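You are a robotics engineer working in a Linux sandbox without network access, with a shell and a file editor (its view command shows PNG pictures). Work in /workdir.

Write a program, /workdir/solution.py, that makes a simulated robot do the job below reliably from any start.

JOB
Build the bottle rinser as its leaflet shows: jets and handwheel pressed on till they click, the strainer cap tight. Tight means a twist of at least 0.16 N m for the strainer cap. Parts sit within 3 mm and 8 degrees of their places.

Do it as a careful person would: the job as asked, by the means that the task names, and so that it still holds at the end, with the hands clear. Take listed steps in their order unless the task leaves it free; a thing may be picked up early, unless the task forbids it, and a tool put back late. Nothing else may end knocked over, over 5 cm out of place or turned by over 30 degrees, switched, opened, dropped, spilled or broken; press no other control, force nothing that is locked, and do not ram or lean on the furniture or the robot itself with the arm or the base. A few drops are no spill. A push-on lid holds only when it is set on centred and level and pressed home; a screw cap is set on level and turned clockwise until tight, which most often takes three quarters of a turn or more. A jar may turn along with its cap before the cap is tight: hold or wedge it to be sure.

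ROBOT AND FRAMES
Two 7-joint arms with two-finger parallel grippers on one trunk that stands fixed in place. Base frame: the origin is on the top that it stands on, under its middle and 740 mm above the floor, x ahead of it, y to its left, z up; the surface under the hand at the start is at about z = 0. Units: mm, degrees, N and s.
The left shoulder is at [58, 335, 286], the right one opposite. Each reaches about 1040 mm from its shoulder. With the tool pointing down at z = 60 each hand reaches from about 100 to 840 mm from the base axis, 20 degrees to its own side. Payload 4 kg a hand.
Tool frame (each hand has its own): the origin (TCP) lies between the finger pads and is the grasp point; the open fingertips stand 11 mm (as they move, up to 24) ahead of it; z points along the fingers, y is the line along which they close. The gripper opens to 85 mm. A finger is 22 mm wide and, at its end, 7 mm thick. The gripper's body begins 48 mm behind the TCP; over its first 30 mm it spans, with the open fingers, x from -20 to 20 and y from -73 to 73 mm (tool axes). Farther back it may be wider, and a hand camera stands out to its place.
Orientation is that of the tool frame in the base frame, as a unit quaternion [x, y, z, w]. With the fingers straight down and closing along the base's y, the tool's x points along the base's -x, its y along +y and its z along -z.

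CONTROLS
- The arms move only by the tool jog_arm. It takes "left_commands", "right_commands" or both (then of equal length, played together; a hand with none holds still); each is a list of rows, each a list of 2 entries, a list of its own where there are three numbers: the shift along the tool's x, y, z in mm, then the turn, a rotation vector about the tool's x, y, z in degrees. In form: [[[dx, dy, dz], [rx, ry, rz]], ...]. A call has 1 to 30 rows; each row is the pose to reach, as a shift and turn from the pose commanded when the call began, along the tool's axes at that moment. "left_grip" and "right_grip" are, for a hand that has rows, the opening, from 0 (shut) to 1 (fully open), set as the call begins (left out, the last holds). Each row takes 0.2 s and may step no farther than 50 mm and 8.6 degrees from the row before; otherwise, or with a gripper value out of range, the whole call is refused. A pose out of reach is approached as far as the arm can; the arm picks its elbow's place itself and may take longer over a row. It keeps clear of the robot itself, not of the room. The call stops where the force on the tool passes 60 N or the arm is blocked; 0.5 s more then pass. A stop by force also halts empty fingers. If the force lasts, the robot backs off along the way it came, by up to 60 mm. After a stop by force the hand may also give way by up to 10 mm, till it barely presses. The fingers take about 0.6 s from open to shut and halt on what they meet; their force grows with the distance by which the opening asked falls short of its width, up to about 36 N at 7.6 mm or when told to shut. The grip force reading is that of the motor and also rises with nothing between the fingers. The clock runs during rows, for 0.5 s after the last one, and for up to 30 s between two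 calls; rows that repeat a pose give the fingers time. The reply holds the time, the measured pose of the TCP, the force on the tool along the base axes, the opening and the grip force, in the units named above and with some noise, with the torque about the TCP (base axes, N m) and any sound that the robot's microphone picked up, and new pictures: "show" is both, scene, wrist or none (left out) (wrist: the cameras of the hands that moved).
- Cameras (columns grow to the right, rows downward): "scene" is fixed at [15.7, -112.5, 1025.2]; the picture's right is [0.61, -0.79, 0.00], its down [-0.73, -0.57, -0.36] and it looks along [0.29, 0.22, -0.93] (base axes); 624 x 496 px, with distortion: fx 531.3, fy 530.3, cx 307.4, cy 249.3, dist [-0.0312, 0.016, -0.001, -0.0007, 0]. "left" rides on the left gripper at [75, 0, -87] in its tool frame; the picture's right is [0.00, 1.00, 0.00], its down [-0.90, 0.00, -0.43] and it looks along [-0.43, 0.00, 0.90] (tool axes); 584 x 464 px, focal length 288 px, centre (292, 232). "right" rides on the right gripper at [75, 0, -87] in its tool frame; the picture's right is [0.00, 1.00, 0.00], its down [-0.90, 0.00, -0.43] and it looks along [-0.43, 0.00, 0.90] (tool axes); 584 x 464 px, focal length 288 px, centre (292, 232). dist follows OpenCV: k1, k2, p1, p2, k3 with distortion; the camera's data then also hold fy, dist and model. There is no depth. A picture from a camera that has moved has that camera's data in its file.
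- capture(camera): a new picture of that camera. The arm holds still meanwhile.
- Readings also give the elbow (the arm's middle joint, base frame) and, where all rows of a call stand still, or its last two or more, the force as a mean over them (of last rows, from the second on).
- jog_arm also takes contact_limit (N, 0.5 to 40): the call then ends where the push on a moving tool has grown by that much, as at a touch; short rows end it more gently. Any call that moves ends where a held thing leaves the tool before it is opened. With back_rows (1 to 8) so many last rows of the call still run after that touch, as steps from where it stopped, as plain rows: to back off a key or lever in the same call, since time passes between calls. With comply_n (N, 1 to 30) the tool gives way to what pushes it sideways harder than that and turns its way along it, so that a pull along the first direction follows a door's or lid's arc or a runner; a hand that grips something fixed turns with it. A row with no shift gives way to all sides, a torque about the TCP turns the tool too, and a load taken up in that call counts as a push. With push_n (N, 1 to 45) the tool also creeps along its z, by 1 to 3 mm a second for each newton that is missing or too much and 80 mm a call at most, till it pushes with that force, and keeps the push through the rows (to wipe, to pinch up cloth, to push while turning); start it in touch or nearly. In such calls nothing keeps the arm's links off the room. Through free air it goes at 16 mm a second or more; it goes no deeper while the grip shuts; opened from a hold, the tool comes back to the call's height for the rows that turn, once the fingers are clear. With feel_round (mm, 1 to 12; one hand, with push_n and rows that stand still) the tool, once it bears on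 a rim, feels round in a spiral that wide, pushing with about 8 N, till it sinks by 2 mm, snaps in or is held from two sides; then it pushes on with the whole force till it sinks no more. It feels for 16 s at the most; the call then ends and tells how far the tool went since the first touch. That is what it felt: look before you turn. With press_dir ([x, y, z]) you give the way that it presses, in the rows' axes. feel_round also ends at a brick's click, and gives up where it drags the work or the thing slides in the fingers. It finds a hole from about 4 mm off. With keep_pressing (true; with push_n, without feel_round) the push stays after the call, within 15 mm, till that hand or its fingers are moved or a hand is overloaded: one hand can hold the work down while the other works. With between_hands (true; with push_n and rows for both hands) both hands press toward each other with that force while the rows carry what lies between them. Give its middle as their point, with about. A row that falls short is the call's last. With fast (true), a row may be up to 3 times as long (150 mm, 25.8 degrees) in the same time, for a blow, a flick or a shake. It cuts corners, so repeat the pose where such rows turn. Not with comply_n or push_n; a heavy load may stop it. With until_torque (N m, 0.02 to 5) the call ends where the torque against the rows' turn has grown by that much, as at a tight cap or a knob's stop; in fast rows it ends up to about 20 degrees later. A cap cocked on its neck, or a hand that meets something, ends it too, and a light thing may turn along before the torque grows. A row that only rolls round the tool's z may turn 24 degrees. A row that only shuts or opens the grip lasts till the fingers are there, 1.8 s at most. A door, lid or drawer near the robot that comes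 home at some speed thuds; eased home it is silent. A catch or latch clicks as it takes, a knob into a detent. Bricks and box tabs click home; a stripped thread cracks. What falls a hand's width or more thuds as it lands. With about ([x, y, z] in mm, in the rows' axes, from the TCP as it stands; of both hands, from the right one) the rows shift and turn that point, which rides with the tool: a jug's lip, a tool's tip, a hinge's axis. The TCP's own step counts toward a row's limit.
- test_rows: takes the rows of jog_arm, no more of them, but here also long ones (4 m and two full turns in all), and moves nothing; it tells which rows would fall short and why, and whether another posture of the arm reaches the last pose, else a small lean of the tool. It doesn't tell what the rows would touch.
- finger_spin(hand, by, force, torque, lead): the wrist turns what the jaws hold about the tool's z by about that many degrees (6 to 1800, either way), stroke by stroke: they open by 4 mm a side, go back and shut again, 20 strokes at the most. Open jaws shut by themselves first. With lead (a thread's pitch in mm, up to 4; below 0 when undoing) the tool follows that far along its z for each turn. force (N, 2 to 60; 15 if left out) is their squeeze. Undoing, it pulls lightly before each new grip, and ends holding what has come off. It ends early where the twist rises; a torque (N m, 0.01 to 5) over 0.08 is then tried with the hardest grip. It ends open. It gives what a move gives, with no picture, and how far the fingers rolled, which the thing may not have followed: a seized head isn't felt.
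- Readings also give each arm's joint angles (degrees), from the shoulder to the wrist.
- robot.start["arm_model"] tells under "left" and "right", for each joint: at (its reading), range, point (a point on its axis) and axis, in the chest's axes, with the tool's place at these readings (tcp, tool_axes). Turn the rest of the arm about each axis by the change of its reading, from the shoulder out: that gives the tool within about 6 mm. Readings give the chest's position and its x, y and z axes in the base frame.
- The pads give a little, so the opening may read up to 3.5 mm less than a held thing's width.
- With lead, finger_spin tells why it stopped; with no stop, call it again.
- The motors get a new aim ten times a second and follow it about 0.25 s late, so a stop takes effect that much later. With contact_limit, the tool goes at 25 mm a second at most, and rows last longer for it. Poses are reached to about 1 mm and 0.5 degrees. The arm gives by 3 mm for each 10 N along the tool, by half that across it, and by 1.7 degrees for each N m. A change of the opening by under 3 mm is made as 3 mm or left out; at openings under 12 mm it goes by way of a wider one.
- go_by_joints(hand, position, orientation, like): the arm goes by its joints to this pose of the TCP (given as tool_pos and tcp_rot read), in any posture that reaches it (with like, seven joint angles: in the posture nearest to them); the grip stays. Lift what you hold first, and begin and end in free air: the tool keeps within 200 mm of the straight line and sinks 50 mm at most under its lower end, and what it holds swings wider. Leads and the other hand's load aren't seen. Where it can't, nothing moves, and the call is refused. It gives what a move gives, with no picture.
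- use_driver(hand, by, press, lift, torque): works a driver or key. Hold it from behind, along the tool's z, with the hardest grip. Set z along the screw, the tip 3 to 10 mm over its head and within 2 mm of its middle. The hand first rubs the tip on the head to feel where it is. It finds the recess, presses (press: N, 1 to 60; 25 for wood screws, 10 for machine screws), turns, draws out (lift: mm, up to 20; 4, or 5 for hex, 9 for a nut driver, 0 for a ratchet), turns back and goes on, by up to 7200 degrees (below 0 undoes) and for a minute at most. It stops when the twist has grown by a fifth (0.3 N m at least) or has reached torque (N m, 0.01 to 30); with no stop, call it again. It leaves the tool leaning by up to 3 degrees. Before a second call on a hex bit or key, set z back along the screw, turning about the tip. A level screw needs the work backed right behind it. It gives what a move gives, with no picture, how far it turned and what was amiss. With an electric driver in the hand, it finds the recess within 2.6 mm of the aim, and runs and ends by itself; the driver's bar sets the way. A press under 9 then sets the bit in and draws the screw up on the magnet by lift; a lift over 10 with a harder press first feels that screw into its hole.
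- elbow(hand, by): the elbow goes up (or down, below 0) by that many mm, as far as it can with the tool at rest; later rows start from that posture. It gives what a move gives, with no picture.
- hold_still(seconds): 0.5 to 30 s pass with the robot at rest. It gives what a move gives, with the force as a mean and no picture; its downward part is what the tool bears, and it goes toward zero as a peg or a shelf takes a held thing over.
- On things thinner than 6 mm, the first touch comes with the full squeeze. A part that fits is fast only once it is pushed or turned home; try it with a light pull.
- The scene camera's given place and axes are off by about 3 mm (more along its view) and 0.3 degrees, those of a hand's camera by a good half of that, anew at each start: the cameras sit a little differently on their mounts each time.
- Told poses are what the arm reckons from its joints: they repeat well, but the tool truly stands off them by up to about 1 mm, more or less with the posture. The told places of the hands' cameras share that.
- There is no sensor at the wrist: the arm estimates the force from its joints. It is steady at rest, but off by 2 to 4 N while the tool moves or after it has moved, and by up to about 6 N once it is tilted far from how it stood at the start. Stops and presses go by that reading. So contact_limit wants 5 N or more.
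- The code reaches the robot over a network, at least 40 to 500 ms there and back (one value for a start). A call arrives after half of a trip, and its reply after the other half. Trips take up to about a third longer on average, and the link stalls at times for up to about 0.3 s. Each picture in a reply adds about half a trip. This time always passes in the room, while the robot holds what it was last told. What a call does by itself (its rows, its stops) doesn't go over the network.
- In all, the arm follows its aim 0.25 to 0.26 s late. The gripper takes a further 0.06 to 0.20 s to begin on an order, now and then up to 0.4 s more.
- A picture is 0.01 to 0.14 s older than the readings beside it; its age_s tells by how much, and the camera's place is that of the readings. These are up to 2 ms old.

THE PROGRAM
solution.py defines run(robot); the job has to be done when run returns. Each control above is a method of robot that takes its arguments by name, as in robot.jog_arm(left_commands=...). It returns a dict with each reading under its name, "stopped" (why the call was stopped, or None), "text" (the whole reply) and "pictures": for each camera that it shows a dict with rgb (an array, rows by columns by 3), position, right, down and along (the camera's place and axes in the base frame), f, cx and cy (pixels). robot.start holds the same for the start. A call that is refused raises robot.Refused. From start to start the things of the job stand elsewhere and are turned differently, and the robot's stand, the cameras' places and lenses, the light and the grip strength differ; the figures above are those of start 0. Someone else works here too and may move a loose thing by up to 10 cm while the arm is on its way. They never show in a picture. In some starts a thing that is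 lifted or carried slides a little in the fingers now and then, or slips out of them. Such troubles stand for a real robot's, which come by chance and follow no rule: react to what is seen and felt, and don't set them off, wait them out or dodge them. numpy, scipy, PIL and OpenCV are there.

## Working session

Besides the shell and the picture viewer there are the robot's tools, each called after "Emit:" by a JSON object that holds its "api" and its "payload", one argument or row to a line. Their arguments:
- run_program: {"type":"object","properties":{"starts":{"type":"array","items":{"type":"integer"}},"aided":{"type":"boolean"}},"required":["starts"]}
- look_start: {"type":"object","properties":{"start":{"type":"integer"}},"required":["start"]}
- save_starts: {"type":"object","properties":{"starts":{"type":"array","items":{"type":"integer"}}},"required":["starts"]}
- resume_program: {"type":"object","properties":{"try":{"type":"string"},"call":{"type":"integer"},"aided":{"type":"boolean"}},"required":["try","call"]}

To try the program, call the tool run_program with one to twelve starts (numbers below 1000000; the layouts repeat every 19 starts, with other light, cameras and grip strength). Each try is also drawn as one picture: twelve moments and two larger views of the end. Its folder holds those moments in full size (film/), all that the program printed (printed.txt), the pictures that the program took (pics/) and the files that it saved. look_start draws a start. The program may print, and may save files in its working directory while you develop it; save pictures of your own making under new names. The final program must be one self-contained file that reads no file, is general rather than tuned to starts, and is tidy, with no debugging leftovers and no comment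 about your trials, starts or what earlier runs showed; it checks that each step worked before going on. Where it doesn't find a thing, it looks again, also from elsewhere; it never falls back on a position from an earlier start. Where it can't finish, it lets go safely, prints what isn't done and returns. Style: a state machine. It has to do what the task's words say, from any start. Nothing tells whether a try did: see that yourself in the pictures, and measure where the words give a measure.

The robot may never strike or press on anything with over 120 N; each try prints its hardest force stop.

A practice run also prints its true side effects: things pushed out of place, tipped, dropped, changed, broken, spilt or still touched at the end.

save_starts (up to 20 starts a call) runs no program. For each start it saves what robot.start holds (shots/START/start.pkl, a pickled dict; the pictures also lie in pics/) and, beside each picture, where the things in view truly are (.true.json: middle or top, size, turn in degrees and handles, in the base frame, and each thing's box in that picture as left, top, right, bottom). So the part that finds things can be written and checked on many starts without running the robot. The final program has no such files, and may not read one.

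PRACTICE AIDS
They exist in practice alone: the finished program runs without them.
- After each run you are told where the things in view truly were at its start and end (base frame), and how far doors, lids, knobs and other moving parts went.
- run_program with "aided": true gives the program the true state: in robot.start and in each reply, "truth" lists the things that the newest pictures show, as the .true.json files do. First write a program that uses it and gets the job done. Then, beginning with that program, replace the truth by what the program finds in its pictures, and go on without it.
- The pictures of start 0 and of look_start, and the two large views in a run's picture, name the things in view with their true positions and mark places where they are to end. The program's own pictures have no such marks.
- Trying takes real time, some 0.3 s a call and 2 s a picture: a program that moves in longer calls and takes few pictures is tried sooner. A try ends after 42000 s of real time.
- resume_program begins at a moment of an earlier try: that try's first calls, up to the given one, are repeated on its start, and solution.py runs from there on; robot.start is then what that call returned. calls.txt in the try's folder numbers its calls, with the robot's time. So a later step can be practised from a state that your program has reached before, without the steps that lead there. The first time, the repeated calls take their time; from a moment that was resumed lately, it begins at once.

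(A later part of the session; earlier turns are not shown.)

View /workdir/runs/030_start1908/film.png

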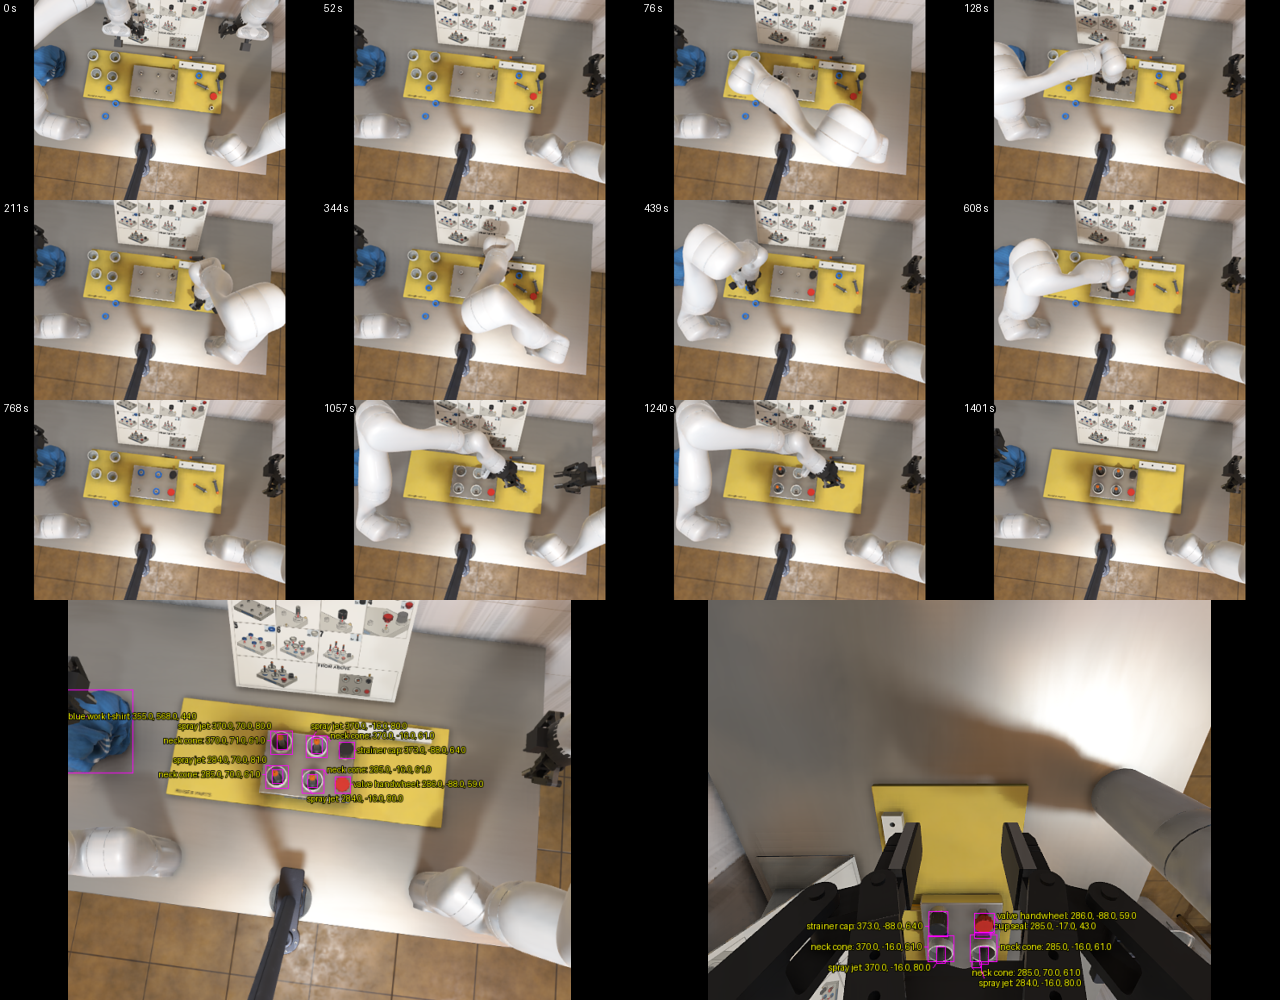

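```bash
cd /workdir && cat src/c_vision.py src/d_world.py | head -c 29000
```

```text
# ---------------------------------------------------------------- seeing

# Mixes of the logarithms of red, green and blue in which the edges of each kind show best.
PLAIN_MIX = np.array([(0.33, 0.33, 0.33), (0.3, 0.3, -0.6), (0.6, -0.6, 0.0)], np.float32)
MIXES = {"seal": np.array([(0.07, 0.07, 0.07), (-0.7, 0.0, 0.7), (0.0, 0.0, 0.0)], np.float32),
         "handwheel": np.array([(0.07, 0.07, 0.07), (0.8, -0.8, 0.0), (0.0, 0.0, 0.0)], np.float32),
         "board": np.array([(0.0, 0.0, 0.0), (0.4, 0.4, -0.8), (0.0, 0.0, 0.0)], np.float32)}


def sample(image, uv):
    uv = np.asarray(uv, np.float32)
    flat = uv.reshape(-1, uv.shape[-2], 2)
    values = cv2.remap(image, flat[..., 0], flat[..., 1], cv2.INTER_LINEAR, borderMode=cv2.BORDER_REPLICATE)
    return values.reshape(uv.shape[:-1] + image.shape[2:])


def square(size):
    return np.ones((size, size), np.uint8)


class View:
    """One picture of a hand's camera.

    mount is that camera's shared correction (shift and turn); balls (x, y, z, radius) stand for the robot's body.
    """

    def __init__(self, picture, mount, tool_pos, tool_rot, width, balls=()):
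        rgb = np.asarray(picture["rgb"], np.float32)[..., :3]
        self.log = cv2.GaussianBlur(np.log(rgb + 12.0), (0, 0), 0.7)
        self.size = np.array(rgb.shape[1::-1])
        self.f, self.principal = picture["f"], np.array([picture["cx"], picture["cy"]]) - 0.5
        self.told_pos = np.array(picture["position"], float)
        self.told_rot = Rotation.from_matrix(np.stack([picture[k] for k in ("right", "down", "along")], 1)).as_matrix()
        self.mount, self.tool_pos, self.tool_rot = mount, tool_pos, tool_rot
        self.boxes = finger_boxes(width)
        self.refresh()
        self.free_depth = np.full(rgb.shape[:2], 5000, np.uint16)
        for ball in sorted(balls, key=lambda ball: -(ball[:3] - self.pos) @ self.rot[:, 2]):
            ray = ball[:3] - self.pos
            rim = ball[:3] + ball[3] * heading(np.arange(0.0, 360.0, 30.0)) @ frame(unit(ray)).T
            if ((rim - self.pos) @ self.rot[:, 2]).min() > 20:
                cv2.fillConvexPoly(self.free_depth, self.project(rim).astype(np.int32), int(np.linalg.norm(ray)))

    def refresh(self):
        self.pos = self.told_pos + self.told_rot @ self.mount[:3]
        self.rot = self.told_rot @ Rotation.from_rotvec(self.mount[3:]).as_matrix()

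    def project(self, points):
        local = (points - self.pos) @ self.rot
        return self.principal + self.f * local[..., :2] / np.maximum(local[..., 2:], 1e-3)

    def rays(self, uv):
        flat = (np.asarray(uv, float) - self.principal) / self.f
        return np.concatenate([flat, np.ones_like(flat[..., :1])], -1) @ self.rot.T

    def on_level(self, uv, z):
        """Where pixels' rays meet a level; far away for those that don't."""
        rays = self.rays(uv)
        return self.pos + rays * ((self.pos[2] - z) / np.maximum(-rays[..., 2:], 1e-3))

    def shows(self, points, margin=2.0):
        """Which points lie in the picture and not behind the gripper or the robot's body."""
        uv = self.project(points)
        col, row = uv.clip(0, self.size - 1).astype(int).T
        eye = (self.pos - self.tool_pos) @ self.tool_rot
        slope = 1.0 / ((points - self.pos) @ self.tool_rot + 1e-9)[:, None]
        low, high = (self.boxes[:, 0] - margin - eye) * slope, (self.boxes[:, 1] + margin - eye) * slope
        enter, leave = np.minimum(low, high).max(2), np.maximum(low, high).min(2)
        hidden = ((enter < leave) & (enter < 1) & (leave > 0)).any(1)
        hidden |= self.free_depth[row, col] < np.linalg.norm(points - self.pos, axis=1)
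        return ~hidden & (uv > 2).all(1) & (uv < self.size - 3).all(1)

    @functools.lru_cache(maxsize=72)
    def colour(self, name):
        """A map, from 0 to 1, of where the picture has a colour."""
        red, green, blue = np.moveaxis(self.log, 2, 0)
        light = (red + green + blue) / 3
        tint = np.maximum(np.abs(red - green) * 1.3, np.abs((red + green) / 2 - blue))
        usual = np.percentile(light[::8, ::8], 70)
        lead = {"blue": lambda: blue - red - 0.45,
                "red": lambda: np.minimum(red - green - 0.5, 0.6 * (red - green) - (green - blue) - 0.1),
                "orange": lambda: np.minimum(red - green - 0.33, green - blue - 0.3 * (red - green)),
                "yellow": lambda: np.minimum(green - blue - 0.42, 0.36 - (red - green)),
                "dark": lambda: usual - 0.45 - light,
                "plain": lambda: np.minimum(np.minimum(usual - 0.2 - light, 0.5 - tint),
                                            0.2 - cv2.morphologyEx(light, cv2.MORPH_GRADIENT, square(3))),
                "pale": lambda: np.minimum(0.5 - tint, light - cv2.erode(light, square(11)) - 0.25),
                "dim": lambda: cv2.dilate(light, square(25)) - light - 0.2,
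                "grey": lambda: np.minimum(0.55 - tint, usual + 0.2 - light),
                "white": lambda: np.minimum(0.5 - tint, light - usual + 0.7)}[name]()
        return np.clip(0.5 + lead / 0.2, 0, 1).astype(np.float32)

    @functools.lru_cache(maxsize=28)
    def grain(self, kind):
        """The edges' directions as doubled angles, in vectors whose length tends to 1 for a clear edge."""
        mixed = self.log @ MIXES.get(kind, PLAIN_MIX).T
        du, dv = (cv2.Sobel(mixed, cv2.CV_32F, *order, scale=0.125) for order in ((1, 0), (0, 1)))
        uu, vv, uv = (du * du).sum(2), (dv * dv).sum(2), (du * dv).sum(2)
        return np.dstack([uu - vv, 2 * uv]) / (uu + vv + 0.03 ** 2)[..., None]

    def trace(self, thing, others=(), margin=2.0):
        """A thing's edges in the picture (points, pixels, normals, weights), and the share of them that shows."""
        points, tangents, weights = thing.outline(self.pos)[:3]
        keep = self.shows(points, margin)
        for other in others:
            keep &= ~other.hides(points, self.pos)
        points, tangents = points[keep], tangents[keep]
        uv = self.project(points)
        normals = unit(self.project(points + 0.1 * tangents) - uv)[:, ::-1] * (1, -1)
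        return points, uv, normals, weights[keep], weights[keep].sum() / max(weights.sum(), 1e-6)

    def edges(self, kind, uv, normals, reach):
        """Seeks an edge along each normal: its distance in pixels, and how clear it is."""
        steps = np.arange(-reach - 1.0, reach + 1.1, 0.5)
        lines = uv[:, None] + steps[:, None] * normals[:, None]
        across = normals[:, None, ::-1] * (1, -1)
        profile = sum(sample(self.log, lines + shift * across) for shift in (-1, 0, 1)) / 3
        profile = profile @ MIXES.get(kind, PLAIN_MIX).T
        slope = np.linalg.norm(profile[:, 2:] - profile[:, :-2], axis=2)
        before, here, after = slope[:, :-2], slope[:, 1:-1], slope[:, 2:]
        merit = ((here >= before) & (here > after)) * np.sqrt(here) * np.exp(-0.8 * (steps[2:-2] / reach) ** 2)
        rows, best = np.arange(len(uv)), merit.argmax(1)
        before, here, after = before[rows, best], here[rows, best], after[rows, best]
        offset = steps[2:-2][best] + 0.25 * (before - after) / np.minimum(before - 2 * here + after, -1e-6)
        found = merit[rows, best] > 0
        return offset * found, found * here ** 2 / (here ** 2 + 0.03 ** 2)


def fit(thing, views, slack, reaches=(4, 3, 2, 2, 1.5), axes=np.eye(3), others=(), margin=2.0, calibrate=False):
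    """Moves a thing till its edges lie on those of the pictures.

    slack is how far it may be expected to shift along and turn about the given axes (mm, degrees).
    With calibrate, the mount of the pictures' camera is corrected as well.
    """
    thing = thing.shifted(0.0)
    scale = np.array([1, 1, 1] + [np.pi / 180] * 3)
    prior = 1.0 / np.concatenate([np.array(slack) * scale, np.array([2, 2, 3, 0.25, 0.25, 0.25]) * scale]) ** 2
    count = 12 if calibrate else 6
    moved = np.zeros(12)
    for reach in reaches:
        rows, misses, trust = [], [], []
        for view in views:
            points, uv, normals, weights, _ = view.trace(thing, others, margin)
            if len(points) < 8:
                continue
            offset, clear = view.edges(thing.kind, uv, normals, reach)
            local = (points - view.pos) @ view.rot
            lean = -np.sum(normals * local[:, :2], 1, keepdims=True) / local[:, 2:]
            pull = np.hstack([normals, lean]) * view.f / local[:, 2:]
            world = pull @ view.rot.T
            rows.append(np.hstack([world @ axes, np.cross(points - thing.centre, world) @ axes,
                                   -pull, -np.cross(local, pull)])[:, :count])
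            misses.append(offset)
            trust.append(weights * clear)
        if not rows:
            break
        rows, misses, trust = map(np.concatenate, (rows, misses, trust))
        if calibrate:
            moved[6:] = views[0].mount
        step = np.zeros(count)
        for spread in (reach, reach / 2, reach / 3):
            weighted = rows.T * trust / (1 + ((misses - rows @ step) / spread) ** 2) ** 2
            step = np.linalg.solve(weighted @ rows + np.diag(prior[:count]),
                                   weighted @ misses - (prior * moved)[:count])
        moved[:count] += step
        spin = Rotation.from_rotvec(axes @ step[3:6]).as_matrix()
        centre = thing.centre
        thing.pos, thing.rot = centre + axes @ step[:3] + spin @ (thing.pos - centre), spin @ thing.rot
        if calibrate:
            views[0].mount += step[6:]
            for view in views:
                view.refresh()
    return thing


# ---------------------------------------------------------------- the bench

class Terrain:
    """A height map of the bench."""

    CELL = 2.0
    CORNER = np.array([-200.0, -900.0])
    CELLS = (550, 900)
    PLACES = np.moveaxis(np.indices(CELLS), 0, -1) * CELL + CORNER

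    def __init__(self, heights=0.0, parts=()):
        self.heights = np.full(self.CELLS, heights, np.float32)
        self.grown = {}
        for part in parts:
            self.add_points(part.at(part.shape.skin))

    @classmethod
    def cells(cls, points):
        index = ((np.asarray(points)[..., :2] - cls.CORNER) / cls.CELL + 0.5).astype(int)
        return np.clip(index[..., 0], 0, cls.CELLS[0] - 1), np.clip(index[..., 1], 0, cls.CELLS[1] - 1)

    @classmethod
    def local(cls, thing):
        """The cells' places in the frame of an upright thing."""
        return (cls.PLACES - thing.pos[:2]) @ thing.rot[:2, :2]

    def add_points(self, points):
        np.maximum.at(self.heights, self.cells(points), points[:, 2].astype(np.float32))

    def add_block(self, thing, low, high):
        """A block in a thing's frame, from its low corner (x, y) to its high one (x, y, z)."""
        x, y = np.meshgrid(np.arange(low[0], high[0] + 0.1), np.arange(low[1], high[1] + 0.1))
        self.add_points(thing.at(np.stack([x.ravel(), y.ravel(), np.full(x.size, high[2])], 1)))

    def widened(self, radius):
        """The map of the greatest heights within a radius."""
        if radius not in self.grown:
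            size = 2 * int(round(radius / self.CELL)) + 1
            self.grown[radius] = cv2.dilate(self.heights, cv2.getStructuringElement(cv2.MORPH_ELLIPSE, (size, size)))
        return self.grown[radius]

    def height(self, points, radius=0):
        return self.widened(radius)[self.cells(points)]

    def gaps(self, thing):
        """The least and the most that a part may float over what lies under it, if it is placed to within 4 mm."""
        skin = thing.at(thing.shape.skin[::9])
        under = self.height(skin + 4.0 * heading(np.arange(0.0, 360.0, 60.0))[:, None])
        gaps = np.percentile(skin[:, 2] - under, 3, axis=1)
        return gaps.min(), gaps.max()

    def hides(self, points, eye):
        path = points + unit(eye - points) * np.array([5.0, 10.0, 17.0, 26.0])[:, None, None]
        return (path[..., 2] < self.height(path)).any(0)

    def meet(self, view, pixel, lift):
        """Where a pixel's ray first comes within lift of the ground."""
        path = view.on_level(pixel, np.arange(140.0, -1.0, -2.0)[:, None])
        return path[np.argmax(path[:, 2] <= self.height(path) + lift)]


COUNTS = {"jet": 4, "seal": 4, "handwheel": 1, "cap": 1, "cone": 4, "strainer": 1}
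FOUND = {"jet": 0.33, "seal": 0.4, "handwheel": 0.36, "cap": 0.45, "cone": 0.48, "strainer": 0.42}
SURE = {"jet": 0.48, "seal": 0.6, "handwheel": 0.5, "cap": 0.62, "cone": 0.68, "strainer": 0.62}
SEATED = {"jet": 0.25, "seal": 0.4, "handwheel": 0.4, "cap": 0.65, "cone": 0.5, "strainer": 0.6}
# The colours that hold true over the shining plate and in the hand's shadow.
HUES = ("blue", "red", "orange")


class Bench:
    """What is known of the bench: the fixed things, the loose parts and the fitted ones."""

    def __init__(self, shoulders):
        self.board = self.base = self.leaflet = self.cloth = None
        self.loose, self.fitted = [], {}
        # Parts as they were thought to lie, before a closer look refuted them or a hand took them.
        self.refuted, self.taken = [], []
        self.stands = np.zeros(Terrain.CELLS)
        for centre, radius, top in [(shoulder[:2], 48, 340) for shoulder in shoulders] + [((12, 0), 62, 105)]:
            self.stands[np.linalg.norm(Terrain.PLACES - centre, axis=2) < radius] = top
        self.barred = self.stands > 0
        unexplored = np.maximum(140, 1.39 * (Terrain.PLACES[..., 0] - 440))
        self.fixed = np.maximum(self.stands, unexplored)
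        # The level below which a part may lie that hasn't been seen.
        self.unseen = 100.0

    def furnish(self, board, base, leaflet, cloth):
        self.board, self.base, self.leaflet, self.cloth = board, base, leaflet, cloth
        ground = Terrain(np.maximum(self.stands, 135 * cloth))
        ground.add_block(board, (-130, -350), (130, 350, 0))
        ground.add_block(board, (83, -306), (113, -110, RACK_Z - BOARD_Z))
        ground.add_block(base, (-82, -113), (82, 113, 0))
        ground.add_block(base, (82, -95), (104, -81, -5))
        ground.add_block(base, STEM_PLACE[:2] - 11, STEM_PLACE + (11, 11, 0))
        for post, place in SHAPES["base"].posts:
            ground.add_points(base.at(post.skin + place))
        behind, along = np.moveaxis(Terrain.local(leaflet), 2, 0)
        slope = np.where((behind > -1) & (np.abs(along) < 213), 2 + 1.39 * behind, 0)
        self.fixed = np.maximum(ground.heights, np.where(behind > 230, 900, slope))
        self.barred = (self.stands > 0) | cloth | (slope > 15) | (behind > 200)

    def refit_edges(self, views):
        """Places the board and the leaflet as near pictures show them, since an arm errs a little with its posture."""
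        board, leaflet = (fit(thing, views, (1.5, 1.5, 0.05, 0.01, 0.01, 0.3), (5, 4, 3, 2), others=self.parts())
                          for thing in (self.board, self.leaflet))
        self.furnish(board, self.base, leaflet, self.cloth)

    def parts(self, without=None):
        return [part for part in self.loose + list(self.fitted.values()) if part is not without]

    def terrain(self, without=None):
        return Terrain(self.fixed, self.parts(without))

    def on_base(self, part):
        x, y, z = (part.centre - self.base.pos) @ self.base.rot
        return abs(x) < 85 and abs(y) < 115 and z > 0

    def lacking(self, kind):
        return COUNTS[kind] - sum(part.kind == kind for part in self.parts())

    def update(self, views, near=None):
        """Measures anew the loose parts that the pictures show, and seeks those that are lacking."""
        ground = Terrain(self.fixed, self.fitted.values())
        doubtful = []
        for part in list(self.loose):
            seeing = best_views(views, part.centre, 4)
            if len(seeing) < 2 or (near is not None and np.linalg.norm(part.centre - near) > 130):
                continue
            again = settle(part, seeing, ground, neighbours(part, self.parts(part)))
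            if not (self.on_base(again) or rests(again, ground, 2.0)):
                again.score = 0.0
            if again.score > FOUND[part.kind]:
                part.pos, part.rot, part.score = again.pos, again.rot, again.score
            else:
                self.refuted.append(part)
            if again.score < SURE[part.kind]:
                self.loose.remove(part)
                doubtful += [part] if again.score > FOUND[part.kind] else []
        for kind in COUNTS:
            if self.lacking(kind):
                options = [part for part in doubtful if part.kind == kind]
                options += find_parts(kind, self.lacking(kind), views, ground, self.barred, self.parts())
                for part in sorted(options, key=self.belief, reverse=True):
                    if self.lacking(kind) and not any(overlaps(part, other) for other in self.parts()):
                        self.adopt(part, doubtful)
        self.unseen = 42.0
        for maps in (View.colour, View.grain, cue):
            maps.cache_clear()

    def belief(self, part):
        """A part's score, less for an odd stance, an odd place, or a place that a close look has refuted."""
        refuted = sum(old.kind == part.kind and overlaps(old, part) for old in self.refuted)
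        odd = part.kind != "jet" and part.axis[2] < 0.9 and abs(part.axis[2]) > 0.15
        far = (np.abs((part.centre - self.board.pos) @ self.board.rot)[:2] > (270, 470)).any()
        return part.score * 0.7 ** refuted * 0.85 ** (int(odd) + int(far or self.on_base(part)))

    def adopt(self, part, earlier):
        """Adds a loose part; one that lies where an earlier one lay carries on that one's record."""
        for old in earlier:
            if old is not part and old.kind == part.kind and overlaps(old, part):
                old.pos, old.rot, old.score = part.pos, part.rot, part.score
                part = old
        for old in self.refuted + self.taken:
            if old.kind == part.kind and np.linalg.norm(old.centre - part.centre) < 22:
                part.setbacks = max(part.setbacks, old.setbacks)
        self.loose.append(part)

    def free_spots(self, near, side):
        """Two roomy places, on the board or beside it, where a hand can put a part down."""
        heights = self.terrain().heights
        x, y = np.moveaxis(Terrain.PLACES, 2, 0)
        room = sum(ndimage.distance_transform_edt((np.abs(heights - level) < 1) & ~self.barred) for level in (0, BOARD_Z))
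        merit = np.minimum(room * Terrain.CELL, 75) - 0.06 * np.hypot(x - near[0], y - near[1])
        merit[(x < 170) | (x > 470) | (side * y < -40) | (side * y > 440) | (np.hypot(x - 60, side * y - 335) < 190)] = -99
        spots = []
        for _ in range(2):
            cell = np.unravel_index(merit.argmax(), merit.shape)
            spots.append(np.append(Terrain.PLACES[cell], heights[cell]))
            merit[np.hypot(x - x[cell], y - y[cell]) < 70] = -99
        return spots


# ---------------------------------------------------------------- finding things

def stances(kind):
    """Directions that a loose part's axis may have."""
    rings = {"jet": [(0, 1), (15, 8), (30, 16), (45, 24), (60, 30), (73, 36), (84, 40), (95, 48), (107, 36), (120, 24),
                     (140, 16), (160, 8)],
             "strainer": [(0, 1), (35, 8), (65, 12), (90, 16)],
             "seal": [(0, 1), (30, 8), (55, 10), (85, 8)],
             "cone": [(0, 1), (27, 8), (58, 12), (90, 12), (120, 10), (150, 8), (180, 1)]}
    rings = rings.get(kind, [(0, 1), (25, 6), (60, 12), (90, 16), (120, 12), (155, 6), (180, 1)])
    return np.concatenate([np.sin(np.radians(tilt)) * heading(np.arange(count) * 360.0 / count)
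                           + np.cos(np.radians(tilt)) * UP for tilt, count in rings])


def slide(thing, view, radius):
    """Shifts a thing on its level, by up to radius, to where it matches a picture best."""
    points, tangents, weights, spots, colours = thing.outline(view.pos)
    if ((points - view.pos) @ view.rot[:, 2]).min() < 40:
        return thing
    uv = view.project(points)
    du, dv = unit(view.project(points + 0.1 * tangents) - uv).T
    middle = view.project(thing.centre)
    reach = int(radius * view.f / ((thing.centre - view.pos) @ view.rot[:, 2])) + 2
    low = np.floor(uv.min(0)).astype(int) - 2
    width, height = np.ceil(uv.max(0)).astype(int) + 3 - low
    window = np.float32([[1, 0, reach - low[0]], [0, 1, reach - low[1]]])

    def match(image, pixels, values):
        pattern = np.zeros((height, width) + image.shape[2:], np.float32)
        col, row = (np.round(pixels).astype(int) - low).clip(0, (width - 1, height - 1)).T
        np.add.at(pattern, (row, col), values)
        patch = cv2.warpAffine(image, window, (width + 2 * reach, height + 2 * reach), flags=cv2.INTER_NEAREST)
        return cv2.matchTemplate(patch, pattern, cv2.TM_CCORR)

    doubled = np.stack([dv * dv - du * du, -2 * du * dv], 1) * (weights / weights.sum())[:, None]
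    merit = cv2.GaussianBlur(match(view.grain(thing.kind), uv, doubled), (0, 0), 0.7)
    if len(spots):
        merit *= sum(match(view.colour(name), view.project(spots[colours == name]), 1.0 / len(spots))
                     for name in set(colours)) ** 2
    _, best, _, where = cv2.minMaxLoc(merit)
    found = thing.shifted(view.on_level(middle + where - reach, thing.centre[2]) - thing.centre)
    found.score = best
    return found


def agreement(thing, view, others=(), margin=2.0, hues=None):
    """How well a picture bears a thing out (0 to 1), and the share of the thing that it shows.

    With hues, only those of the thing's colours are asked for.
    """
    _, uv, normals, weights, share = view.trace(thing, others, margin)
    if len(uv) < 8:
        return 0.0, 0.0
    doubled = np.stack([normals[:, 0] ** 2 - normals[:, 1] ** 2, 2 * normals[:, 0] * normals[:, 1]], 1)
    along = np.sum(sample(view.grain(thing.kind), uv[None])[0] * doubled, 1)
    score = max(0.0, float(along @ weights / weights.sum()))
    spots, colours = thing.outline(view.pos)[3:]
    shown = view.shows(spots, margin)
    for other in others:
        shown &= ~other.hides(spots, view.pos)
    for name in set(colours[shown]).intersection(hues or colours):
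        score *= float(sample(view.colour(name), view.project(spots[shown & (colours == name)])[None]).mean())
    return score, share


def judge(thing, views, others=(), least=2, hues=None):
    """Sets a thing's score from the pictures that show enough of it, the better ones counting more."""
    scores = [score for score, share in (agreement(thing, view, others, hues=hues) for view in views) if share > 0.3]
    scores = sorted(scores + [0.0] * (least - len(scores)), reverse=True)
    thing.score = float(np.average(scores, weights=0.6 ** np.arange(len(scores))))
    return thing


def by_score(thing):
    return thing.score


def neighbours(thing, parts):
    return [part for part in parts if np.linalg.norm((part.centre - thing.centre)[:2]) < 100]


def best_views(views, point, count, size=20.0):
    """The pictures that show a place whole, nearest and steepest first."""
    around = point + size * heading(np.arange(0.0, 360.0, 60.0))
    showing = [view for view in views if view.shows(around).all() and angle(view.pos - point, UP) < 58]
    return sorted(showing, key=lambda v: np.linalg.norm(v.pos - point) ** 2 / (v.pos[2] - point[2]))[:count]


def settle(thing, views, ground, others=()):
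    """Fits a part to the pictures. It is taken to stand or lie level where that suits them nearly as well."""
    others = [ground, *others]
    ray = (views[0].pos - thing.centre) / (views[0].pos[2] - thing.centre[2])
    thing = max((judge(thing.shifted(rise * ray), views, others) for rise in (0, -4, 4, -8, 8)), key=by_score)
    options = [thing, thing.flipped()] if thing.kind == "cap" else [thing]
    thing = max((judge(fit(option, views, (5, 5, 5, 15, 15, 15), (4, 3, 3, 2, 2, 1.5), others=others), views, others)
                 for option in options), key=by_score)
    if thing.kind in ("seal", "strainer") and thing.axis[2] < 0:
        thing = judge(thing.flipped(), views, others)
    lying = abs(thing.axis[2]) < 0.25
    foot = ground.height(thing.centre + (3.0 if lying else 7.0) * heading(np.arange(0.0, 360.0, 45.0)))
    if thing.kind == "jet" or not (lying or abs(thing.axis[2]) > 0.8) or np.ptp(foot) > 1:
        return thing
    axis = unit(thing.axis * ((1, 1, 0) if lying else (0, 0, 1)))
    level = Thing.about(thing.kind, np.append(thing.centre[:2], foot[0] + thing.shape.depth(axis)), axis)
    level = judge(fit(level, views, (5, 5, 0.3, 0.01, 0.01, 10), (4, 3, 2, 1.5), others=others), views, others)
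    suits = level.score > (0.7 if lying else 0.92) * thing.score
    level.score = max(level.score, thing.score)
    return level if suits else thing


@functools.lru_cache(maxsize=28)
def cue(kind, view):
    """A map of where a picture hints at a part of a kind, and the size in pixels of such a hint."""
    size = (9.0 if kind == "jet" else 1.4 * SHAPES[kind].radius) * view.f / view.pos[2]
    strength = {"seal": lambda: view.colour("blue"),
                "handwheel": lambda: view.colour("red"),
                "jet": lambda: view.colour("orange"),
                "cap": lambda: 0.5 * view.colour("dark") * view.colour("grey"),
                "cone": lambda: 1.5 * np.linalg.norm(view.grain(kind), axis=2) * view.colour("white"),
                "strainer": lambda: np.linalg.norm(view.grain(kind), axis=2) * view.colour("pale")}[kind]()
    return cv2.GaussianBlur(strength, (0, 0), 0.5 * size), size


def hints(kind, view, ground, barred):
    """The places and pixels at which a picture hints at a part of a kind."""
    strength, size = cue(kind, view)
    peaks = (strength == ndimage.maximum_filter(strength, int(size) + 3)) & (strength > 0.22)
    found = []
    for pixel in np.argwhere(peaks)[:200, ::-1]:
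        point = ground.meet(view, pixel, 12.0)
        if (angle(view.pos - point, UP) < 52 and not barred[Terrain.cells(point)] and view.shows(point[None], 6.0)[0]
                and all(np.linalg.norm(point - other) > 8 for other, _ in found)):
            found.append((point, pixel))
    return found


def jet_guesses(view, pixel, views, ground):
    """Poses of a jet whose orange tip shows at a pixel; the other pictures tell the tip's height."""
    path = view.on_level(pixel, np.arange(4.0, 135.0, 2.0)[:, None])
    seen = np.array([other.shows(path) for other in views])
    orange = np.array([sample(cue("jet", other)[0], other.project(path)[None])[0] for other in views])
    tip = path[np.argmax((seen * (orange - 0.15)).sum(0))]
    jets = [Thing("jet", tip - 72.0 * axis, frame(axis)) for axis in stances("jet")]
    return [jet for jet in jets if rests(jet, ground, 5.0)]


def guesses(kind, view, pixel, ground):
    """Poses, over all stances, of a part that rests on the ground where a pixel looks."""
    floor = float(ground.height(ground.meet(view, pixel, 12.0)))
    return [Thing.about(kind, view.on_level(pixel, floor + SHAPES[kind].depth(axis)), axis) for axis in stances(kind)]


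def overlaps(a, b):
    """Whether two parts would take up the same room."""
    if a.kind == b.kind == "jet":
        return min(np.linalg.norm(a.at((0, 0, z)) - b.at((0, 0, z))) for z in (13, 40, 73)) < 9
    if a.kind != b.kind and "cone" in (a.kind, b.kind):
        return np.linalg.norm(a.centre - b.centre) < 6
    cores = [np.linspace(t.at((0, 0, 8)), t.at((0, 0, 73)), 14) if t.kind == "jet" else t.centre[None] for t in (a, b)]
    apart = np.linalg.norm(cores[0][:, None] - cores[1], axis=2).min()
    return apart < 0.6 * sum(6 if t.kind == "jet" else min(t.shape.radius, t.shape.height) for t in (a, b))


def rests(part, ground, slack=0.0):
    """Whether a part lies on the ground, or is a jet that stands in a hole."""
    stands_in_hole = part.kind == "jet" and part.axis[2] > 0.95
    least, most = ground.gaps(part)
    return most > -5 - slack - 11 * stands_in_hole and least < 12 + slack


def find_parts(kind, wanted, views, ground, barred, known):
    """Parts of a kind that the pictures show, other than the known ones; upright ones are sought first."""
    found, seeds = [], []

    def explained(view, point):
        parts = [part for part in known if part.kind != "cone" or kind == "cone"]
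        parts += [part for part in found if part.score > SURE[kind]]
        return any(part.hides((point + (point - view.pos) * (part.kind == kind))[None], view.pos)[0] for part in parts)

    hinted = [(view, point, pixel) for view in views for point, pixel in hints(kind, view, ground, barred)]
    for view, point, pixel in sorted(hinted, key=lambda seed: np.linalg.norm(seed[0].pos - seed[1])):
        if sum(np.linalg.norm(point - other) < 14 for _, other, _ in seeds) < 2 and not explained(view, point):
            options = jet_guesses(view, pixel, views, ground) if kind == "jet" else guesses(kind, view, pixel, ground)
            seeds.append((view, point, options))
```

```bash
cd /workdir && cat src/c_vision.py src/d_world.py | tail -c +29001; cat dev.py; W=260 ./lg 030_start1908 228 250; W=260 ./lg 030_start1908 316 372
```

```text
    radius = {"jet": 4.0, "cone": 24.0}.get(kind, 12.0)
    for upright in (True, False):
        leads = [(view, point, sorted((slide(guess, view, radius) for guess in options
                                       if (guess.axis[2] > 0.99) == upright), key=by_score, reverse=True)[:3])
                 for view, point, options in seeds if not explained(view, point)]
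        leads = sorted((lead for lead in leads if lead[2]), key=lambda lead: -lead[2][0].score)
        for view, point, options in leads[:12 if upright else 45]:
            if sum(part.score > SURE[kind] for part in found) >= wanted:
                return found
            if explained(view, point):
                continue
            options = [settle(guess, [view] + [v for v in best_views(views, guess.centre, 4) if v is not view][:3],
                              ground) for guess in options if guess.score > 0.18]
            options = [part for part in options if part.score > FOUND[kind] and rests(part, ground)
                       and not any(overlaps(part, other) and other.score > part.score for other in found)]
            if options:
                part = max(options, key=by_score)
                found = [other for other in found if not overlaps(part, other)] + [part]
    return found


def colour_votes(views, name, level):
    """For each cell of the bench, the share of the pictures showing it in which it has a colour."""
    cells = Terrain.PLACES[::2, ::2].reshape(-1, 2)
    points = np.column_stack([cells, np.full(len(cells), level)])
    votes, counts = np.zeros(len(points)), np.zeros(len(points))
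    for view in views:
        shown = np.linalg.norm(points - view.pos, axis=1) < 1.7 * view.pos[2]
        shown[shown] = view.shows(points[shown], 8.0)
        col, row = np.round(view.project(points[shown])).astype(int).T
        votes[shown] += view.colour(name)[row, col]
        counts[shown] += 1
    share = (votes / np.maximum(counts, 1)).reshape(Terrain.CELLS[0] // 2, -1)
    return np.kron(share, np.ones((2, 2)))


def find_board(views, yellow):
    labels, count = ndimage.label(yellow)
    if not count:
        return None
    patch = labels == np.argmax(np.bincount(labels[yellow]))
    centre, size, degrees = cv2.minAreaRect(Terrain.PLACES[patch].astype(np.float32))
    if abs(max(size) - 700) > 40 or abs(min(size) - 260) > 40:
        return None
    yaw = (degrees + (90 if size[0] > size[1] else 0) + 90) % 180 - 90
    board = Thing("board", (*centre, BOARD_Z), turn(UP, yaw))
    return fit(board, views, (10, 10, 0.05, 0.01, 0.01, 3), (8, 6, 4, 3, 2))


def find_base(views, board, yellow, shape):
    depth = ndimage.distance_transform_edt(~yellow & (np.abs(Terrain.local(board)) < (130, 350)).all(2))
    centre = np.append(Terrain.PLACES[depth > 0.9 * depth.max()].mean(0), PLATE_Z)
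    seeing = best_views(views, centre, 4, 70.0)
    if not seeing:
        return None
    options = [slide(Thing("base", centre, turn(UP, yaw) @ board.rot, shape), seeing[0], 30.0)
               for yaw in np.arange(0.0, 360.0, 3.0)]
    base = fit(max(options, key=by_score), seeing, (10, 10, 0.5, 0.01, 0.01, 5), (5, 4, 3, 3, 2))
    return base if judge(base, seeing).score > 0.2 else None


def find_leaflet(views, board):
    """The leaflet leans back beyond the board; its lower edge is placed first, then its sides."""

    def contrast(leaflet, points, inward):
        total = []
        for view in views:
            inner, outer = leaflet.at(points + inward), leaflet.at(points - inward)
            shown = view.shows(inner, 6.0) & (np.linalg.norm(inner - view.pos, axis=1) < 450)
            if shown.any():
                pair = np.stack([view.project(inner[shown]), view.project(outer[shown])])
                total += list(np.clip(-np.diff(sample(view.log, pair)[..., 1], axis=0)[0], -0.4, 0.4))
        return np.sum(total) / (len(total) + 5)

    def best(options, points, inward):
        return max(options, key=lambda leaflet: contrast(leaflet, points, inward))

    views = [view for view in views if view.shows(board.at([(190, y, 0) for y in range(-200, 201, 50)])).sum() > 1]
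    lower, inward = np.array([(0, y, 2.0) for y in range(-140, 141, 20)]), np.array([2.5, 0, 1.5])
    leaflet = best([Thing("leaflet", board.at((x, 0, -BOARD_Z)), turn(UP, yaw) @ board.rot)
                    for x in range(140, 270, 3) for yaw in range(-8, 9)], lower, inward)
    if contrast(leaflet, lower, inward) < 0.05:
        return None
    ends = np.array([(0.723 * z, y, z + 2) for z in range(5, 120, 12) for y in (-210, 210)])
    leaflet = best([leaflet.shifted(y * leaflet.rot[:, 1]) for y in range(-180, 181, 3)], ends, ends * (0, -3 / 210, 0))
    return fit(leaflet, views, (3, 3, 0.1, 0.01, 0.01, 1), (2, 2, 1.5))


def find_furniture(views, assembly):
    """The board, the base, the leaflet and the cells under the cloth; None if one of the three isn't seen."""
    yellow = ndimage.binary_opening(colour_votes(views, "yellow", BOARD_Z) > 0.45, iterations=2)
    board = find_board(views, yellow)
    base = board and find_base(views, board, yellow, assembly)
    leaflet = base and find_leaflet(views, board)
    cloth = ndimage.binary_opening(colour_votes(views, "blue", 45.0) > 0.4, iterations=14)
    return leaflet and (board, base, leaflet, ndimage.binary_dilation(cloth, iterations=8))


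def held_pose(held, view, others, unsettled):
    """Fits a held part (tool frame) to a picture; it may have slid between the pads.

    One picture tells little of depth, so slides are taken to go downward. A wide swing is plain to see only on a jet;
    on other parts it is sought only if they are unsettled, that is, just picked up from a slant.
    """
    pos, rot = view.tool_pos, view.tool_rot
    down = unit(-rot[2] * (1, 0, 1))
    ways = np.stack([np.cross((0.0, 1.0, 0.0), down), (0.0, 1.0, 0.0), down], 1)
    pads = np.array([0.0, 0.0, finger_reach(SPECS[held.kind].width) - 8.0])
    squat = held.kind in ("cap", "handwheel", "seal")

    def fitted(guess, depth, swing):
        slack = (2.0, 0.5, depth, 0.7, swing, 0.7)
        return judge(fit(guess, [view], slack, (5, 4, 3, 2, 2, 1.5), rot @ ways, others, 1.0), [view], others, 1, HUES)

    def sought(spin, count, swing):
        guesses = [held.moved(pads - spin @ pads + ways @ (aside, 0, drop), spin).moved(pos, rot)
                   for drop in range(-6, 13, 3) for aside in (0, -2.5, 2.5)]
        guesses.sort(key=lambda guess: -agreement(guess, view, others, 1.0, HUES)[0])
        return [fitted(guess, 1.0, swing) for guess in guesses[:count]]

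    def ends(part):
        return view.project(part.at([(0, 0, 0), (0, 0, part.shape.height)]))

    def better(options, gain, least):
        other = max(options, key=by_score)
        apart = np.abs(ends(other) - ends(best)).max() > 2.5
        return other if apart and other.score > max(gain * best.score, least) else best

    best, usual = fitted(held.moved(pos, rot), 0.15, 0.2 if squat else 2.0), 0.8 * max(held.score, SURE[held.kind])
    if best.score < usual:
        best = better(sought(np.eye(3), 4, 0.3), 1.2, 0.3)
    if best.score < usual and (unsettled or held.kind == "jet"):
        spins = turn((0.0, 1.0, 0.0), np.arange(-30.0, 31.0, 6.0))
        best = better([part for spin in spins for part in sought(spin, 2, 3.0)], 1.6 if squat else 1.2, SURE[held.kind])
    found = best.seen_from(pos, rot) if best.score > 0.15 else held.shifted(0.0)
    found.score = best.score
    return found


def seated_pose(home, rise, views, others):
    """Fits a part that was left on its seat, up to rise over its home and maybe askew."""

    def judged(part):
        return judge(part, views, others, hues=HUES)

    upright = [home.shifted(level * UP) for level in np.arange(0.0, rise + 3.0, 3.0)]
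    options = list(upright)
    for way in heading(np.arange(0.0, 360.0, 45.0)):
        if home.kind in ("jet", "strainer"):
            options += [Thing(part.kind, part.pos, frame(unit(UP + lean * way)))
                        for part in upright[1:] for lean in (0.07, 0.14)]
        else:
            options.append(Thing.about(home.kind, home.centre + (rise - 3) * UP + 3 * way, unit(UP + 0.3 * way)))
    options = sorted(map(judged, options), key=by_score, reverse=True)[:6]
    return max((judged(fit(option, views, (3, 3, 3, 8, 8, 8), (4, 3, 3, 2, 2, 1.5), others=others))
                for option in options), key=by_score)
import pickle,time,glob,json,sys
from tools import *
import os
for f in sorted(glob.glob('/workdir/src/*.py')): exec(compile(open(f).read(),f,'exec'))
np.set_printoptions(precision=2,suppress=True,linewidth=170)
def load(f):
    V,T=pickle.load(open(f,'rb')); M={h:np.zeros(6) for h in HANDS}; out=[]
    for v in V:
        w=View(v['pic'],M[v['hand']],np.array(v['pos']),Rotation.from_quat(v['quat']).as_matrix(),v['w']); w.name=v['name']; w.hand=v['hand']; w.pic=v['pic']; out.append(w)
    return out,T,M
KN={'cup seal':'seal','neck cone':'cone','mesh strainer':'strainer','spray jet':'jet','strainer cap':'cap','valve handwheel':'handwheel'}
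def draw(view,things,box=None,s=4,half=None,margin=2.0,gamma=0.8):
    im=(255*(bgr(view.pic)/255.)**gamma).astype(np.uint8)
    if half:
        c=view.project(things[0].centre); box=(int(c[0])-half,int(c[1])-half,int(c[0])+half,int(c[1])+half)
    if box is None: box=(0,0,im.shape[1],im.shape[0])
    M=np.array([[s,0,-box[0]*s+(s-1)/2],[0,s,-box[1]*s+(s-1)/2]],float)
    im=cv2.warpAffine(im,M,((box[2]-box[0])*s,(box[3]-box[1])*s),flags=cv2.INTER_CUBIC)
    for t in things:
        for u in view.trace(t,margin=margin)[1]:
            p=M@np.r_[u,1]; cv2.circle(im,(int(p[0]*8),int(p[1]*8)),8 if s>1 else 4,(255,0,255) if t.kind!='handwheel' else (0,255,0),-1,cv2.LINE_AA,3)
    return im
def ringfit(pairs,kind,place,r,z,shape,reach=1.5,free=(1,1,1,1)):
    # pairs: (view,thing); returns refined x,y,z,r of one edge circle
    x=np.array([place[0],place[1],place[2]+z,r],float)
    for it in range(5):
        A=[];b=[];w=[]
        for v,t in pairs:
            ring0,sp=Lathe.circle(r,z,1.5)
            vis=shape.visible(ring0,(v.pos-t.pos)@t.rot-place)
            P=t.at(x[:3]+x[3]*sp); k=vis&v.shows(P)
            if k.sum()<4: continue
            P=P[k]; sp=sp[k]; uv=v.project(P)
            n=unit(v.project(P+0.1*np.cross(UP,sp)@t.rot.T)-uv)[:,::-1]*(1,-1)
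            off,cl=v.edges(kind,uv,n,reach)
            J=[np.sum((v.project(P+0.01*d@t.rot.T)-uv)*n,1)*100 for d in (np.eye(3)[0],np.eye(3)[1],UP,sp)]
            A.append(np.stack(J,1)*free); b.append(off); w.append(cl)
        if not A: return None
        A,b,w=map(np.concatenate,(A,b,w)); ww=w/(1+(b/0.8)**2)**2
        x+=np.linalg.solve(A.T*ww@A+np.eye(4)*0.5,A.T*ww@b)
    return x.round(2).tolist(), len(b), round(float(w.mean()),2), round(float(np.median(np.abs(b[w>0.3]))),2)
def calib(V,T):
    c=[t for t in T if t['name']=='rinser base'][0]['centre']
    for h in HANDS:
        b=fit(Thing('base',[c[0]-11,c[1],38],np.eye(3)),[v for v in V if v.hand==h and v.name=='base'],[20,20,3,.05,.05,5],(6,6,4,4,3,3,2,2,2,2),calibrate=True)
    for v in V: v.refresh()
    return b
class Run:
    """Recorded run: views by call number."""
    def __init__(s,name):
        s.dir=sorted(glob.glob(f'/workdir/runs/{name}*'))[0] if not os.path.isdir(name) else name
        s.start,s.calls=pickle.load(open(s.dir+'/calls.pkl','rb'))
        s.mount={h:np.zeros(6) for h in HANDS}
        files=sorted([f for f in glob.glob(s.dir+'/pics/*.png') if not os.path.basename(f).startswith('000_')],key=lambda f:int(os.path.basename(f).split('_')[0]))
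        s.files=dict(zip([i+1 for i,c in enumerate(s.calls) if c[0]=='capture'],files))
        for l in open(s.dir+'/log.txt'):
            m=re.search(r'^ *(\d+).*calibrated \d+ \[(.*?)\] \[(.*?)\]',l)
            if m:
                h=s.calls[int(m[1])-1][1]['camera']
                s.mount[h][:]=np.r_[np.array(m[2].replace(',',' ').split(),float),np.radians(np.array(m[3].split(','),float))]
    def reading(s,n):
        for i in range(n-1,-1,-1):
            r=s.calls[i][2]
            if isinstance(r,dict) and 'left_tool_pos' in r: return r
        return s.start
    def truth(s,n): return s.calls[n-1][2].get('truth',[])
    def view(s,n):
        name,k,r=s.calls[n-1]; assert name=='capture',name
        h=k['camera']; p=dict(r['pictures'][h]); p['rgb']=cv2.imread(s.files[n])[:,:,::-1]
        q=s.reading(n)
        C=np.stack([p[k] for k in('right','down','along')],1); rot=Rotation.from_matrix(C@np.array([[0,-0.9028,-0.43],[1,0,0],[0,-0.43,0.9028]]).T).as_matrix()
        v=View(p,s.mount[h],p['position']-rot@(75.05,0.2,-87.7),rot,q[h+'_gripper_width'])
        v.pic=p; v.hand=h; v.n=n
        return v
def heldthing(kind,pos,pitch): return Thing(kind,pos,frame(np.array([np.sin(np.radians(pitch)),0,-np.cos(np.radians(pitch))])))
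class Stop(Exception): pass
class Replay:
    class Refused(Exception): pass
    def __init__(s,run,until=10**9): s.run=run; s.start=run.start; s.n=0; s.until=until
    def __getattr__(s,name):
        def call(**k):
            if s.n>=s.until: raise Stop()
            nm,kk,r=s.run.calls[s.n]; s.n+=1
            if nm!=name: print('DIVERGED at',s.n,name,'recorded',nm); raise Stop()
            if isinstance(r,str): raise s.Refused(r)
            r=dict(r)
            if name=='capture':
                h=kk['camera']; r['pictures']={h:dict(r['pictures'][h],rgb=cv2.imread(s.run.files[s.n])[:,:,::-1])}
            return r
        return call
def replay(name,until):
    R=Run(name); J=Job(Replay(R,until))
    try: J.run()
    except Stop: pass
    return J,R
def topview(J,views=(),s=1):
    h=J.bench.terrain().heights
    im=cv2.applyColorMap(np.clip(h*2.5,0,255).astype(np.uint8),cv2.COLORMAP_TURBO)
    im[J.bench.barred]//=2
    return np.ascontiguousarray(im[::-1,::-1][100:500,100:800])
def sub(f,a,b):
    f='/workdir/src/'+[x for x in sorted(os.listdir('/workdir/src')) if x[0]==f][0] if len(f)==1 else f
    s=open(f).read(); assert s.count(a)==1,(f,a,s.count(a)); open(f,'w').write(s.replace(a,b))
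230 base True [327.3 0. 39.4] yaw 0.09 score 0.80
230 seated [-0. 0.1 2. ] tilt 1.7 score 0.98 err [0.2 0.9 0.5] tilt 2/4 0.1s
230 CHOOSE right seal [43. 70.8]
231 INSPECT left seal [-43. -15.2]
235 update {'seal': 1} 0.1s
235 CHOOSE left seal [-43. -15.2]
235 SEARCH left seal [-43. -15.2]
243 update {'seal': 1} 0.4s ('jet', [497, -203, 11], 0.57) ('jet', [488, -60, 11], 0.57) ('seal', [135, 222, 4], 0.97) ('cone', [439, 215, 26], 0.93) ('cone', [339, 295, 26], 0.93) ('cone', [335, 212, 26], 0.93) ('cone', [432, 327, 26], 0.92) ('jet', [353, -31
243 CHOOSE left seal [-43. -15.2]
243 INSPECT left seal [-43. -15.2]
247 update {'seal': 1} 0.1s
247 PICK left seal [-43. -15.2]
247 part [134.2 221.5 4.5] 0.97 err [ 0.2 -0.5 -0.5] tilt 0/0 setbacks 0 | grasp ('3.5', 'seat', 52.0, 'lean 30', '[-9.8 0. 26.5]') 0.8s
248 jog l {grip0.61} [122.1, 163.6, 91.0] F [-1.9, 0.2, -0.3] w 52.8 
316 update {} 1.8s ('jet', [497, -203, 11], 0.57) ('jet', [488, -59, 10], 0.6) ('cone', [438, 215, 26], 0.96) ('cone', [339, 295, 26], 0.94) ('cone', [335, 212, 26], 0.93) ('cone', [432, 328, 26], 0.95) ('jet', [352, -311, 23], 0.67) ('jet', [335, -232, 22], 0
316 CHOOSE right seal [-43. -15.2]
317 INSPECT left seal [-43. 70.8]
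321 update {'seal': 1} 0.4s
321 CHOOSE left seal [-43. 70.8]
321 SEARCH left seal [-43. 70.8]
329 update {'seal': 1} 0.8s ('jet', [497, -203, 11], 0.57) ('jet', [488, -59, 10], 0.6) ('cone', [439, 215, 26], 0.94) ('cone', [339, 295, 26], 0.93) ('cone', [335, 212, 26], 0.94) ('cone', [432, 328, 26], 0.95) ('jet', [352, -311, 23], 0.67) ('jet', [335, -23
329 CHOOSE left seal [-43. 70.8]
329 SURVEY left seal [-43. 70.8]
330 jog l {grip1.0} [255.1, 88.1, 185.6] F [-1.6, 1.1, -0.3] w 84.8 
348 jog r {grip1.0} [330.2, -429.6, 299.6] F [-0.1, 2.2, 0.3] w 85.1 
364 update {} 1.9s ('jet', [497, -203, 11], 0.6) ('jet', [488, -60, 11], 0.54) ('cone', [438, 214, 27], 0.95) ('cone', [339, 295, 26], 0.93) ('cone', [335, 211, 26], 0.93) ('cone', [432, 327, 26], 0.94) ('jet', [352, -311, 23], 0.68) ('jet', [335, -232, 23], 0
364 CHOOSE right seal [-43. 70.8]
365 INSPECT left seal [-43. 70.8]
369 update {} 0.1s
369 PICK left seal [-43. 70.8]
369 part [204.7 178.9 4.5] 0.92 err [-0.3 -0.1 -6.5] tilt 0/26 setbacks 0 | grasp ('4.6', 'seat', 52.0, 'lean 19', '[-9. 0. 26.]') 0.3s
370 jog l {grip0.61} [165.3, 134.5, 98.2] F [-1.2, 0.0, 0.9] w 52.0 
```

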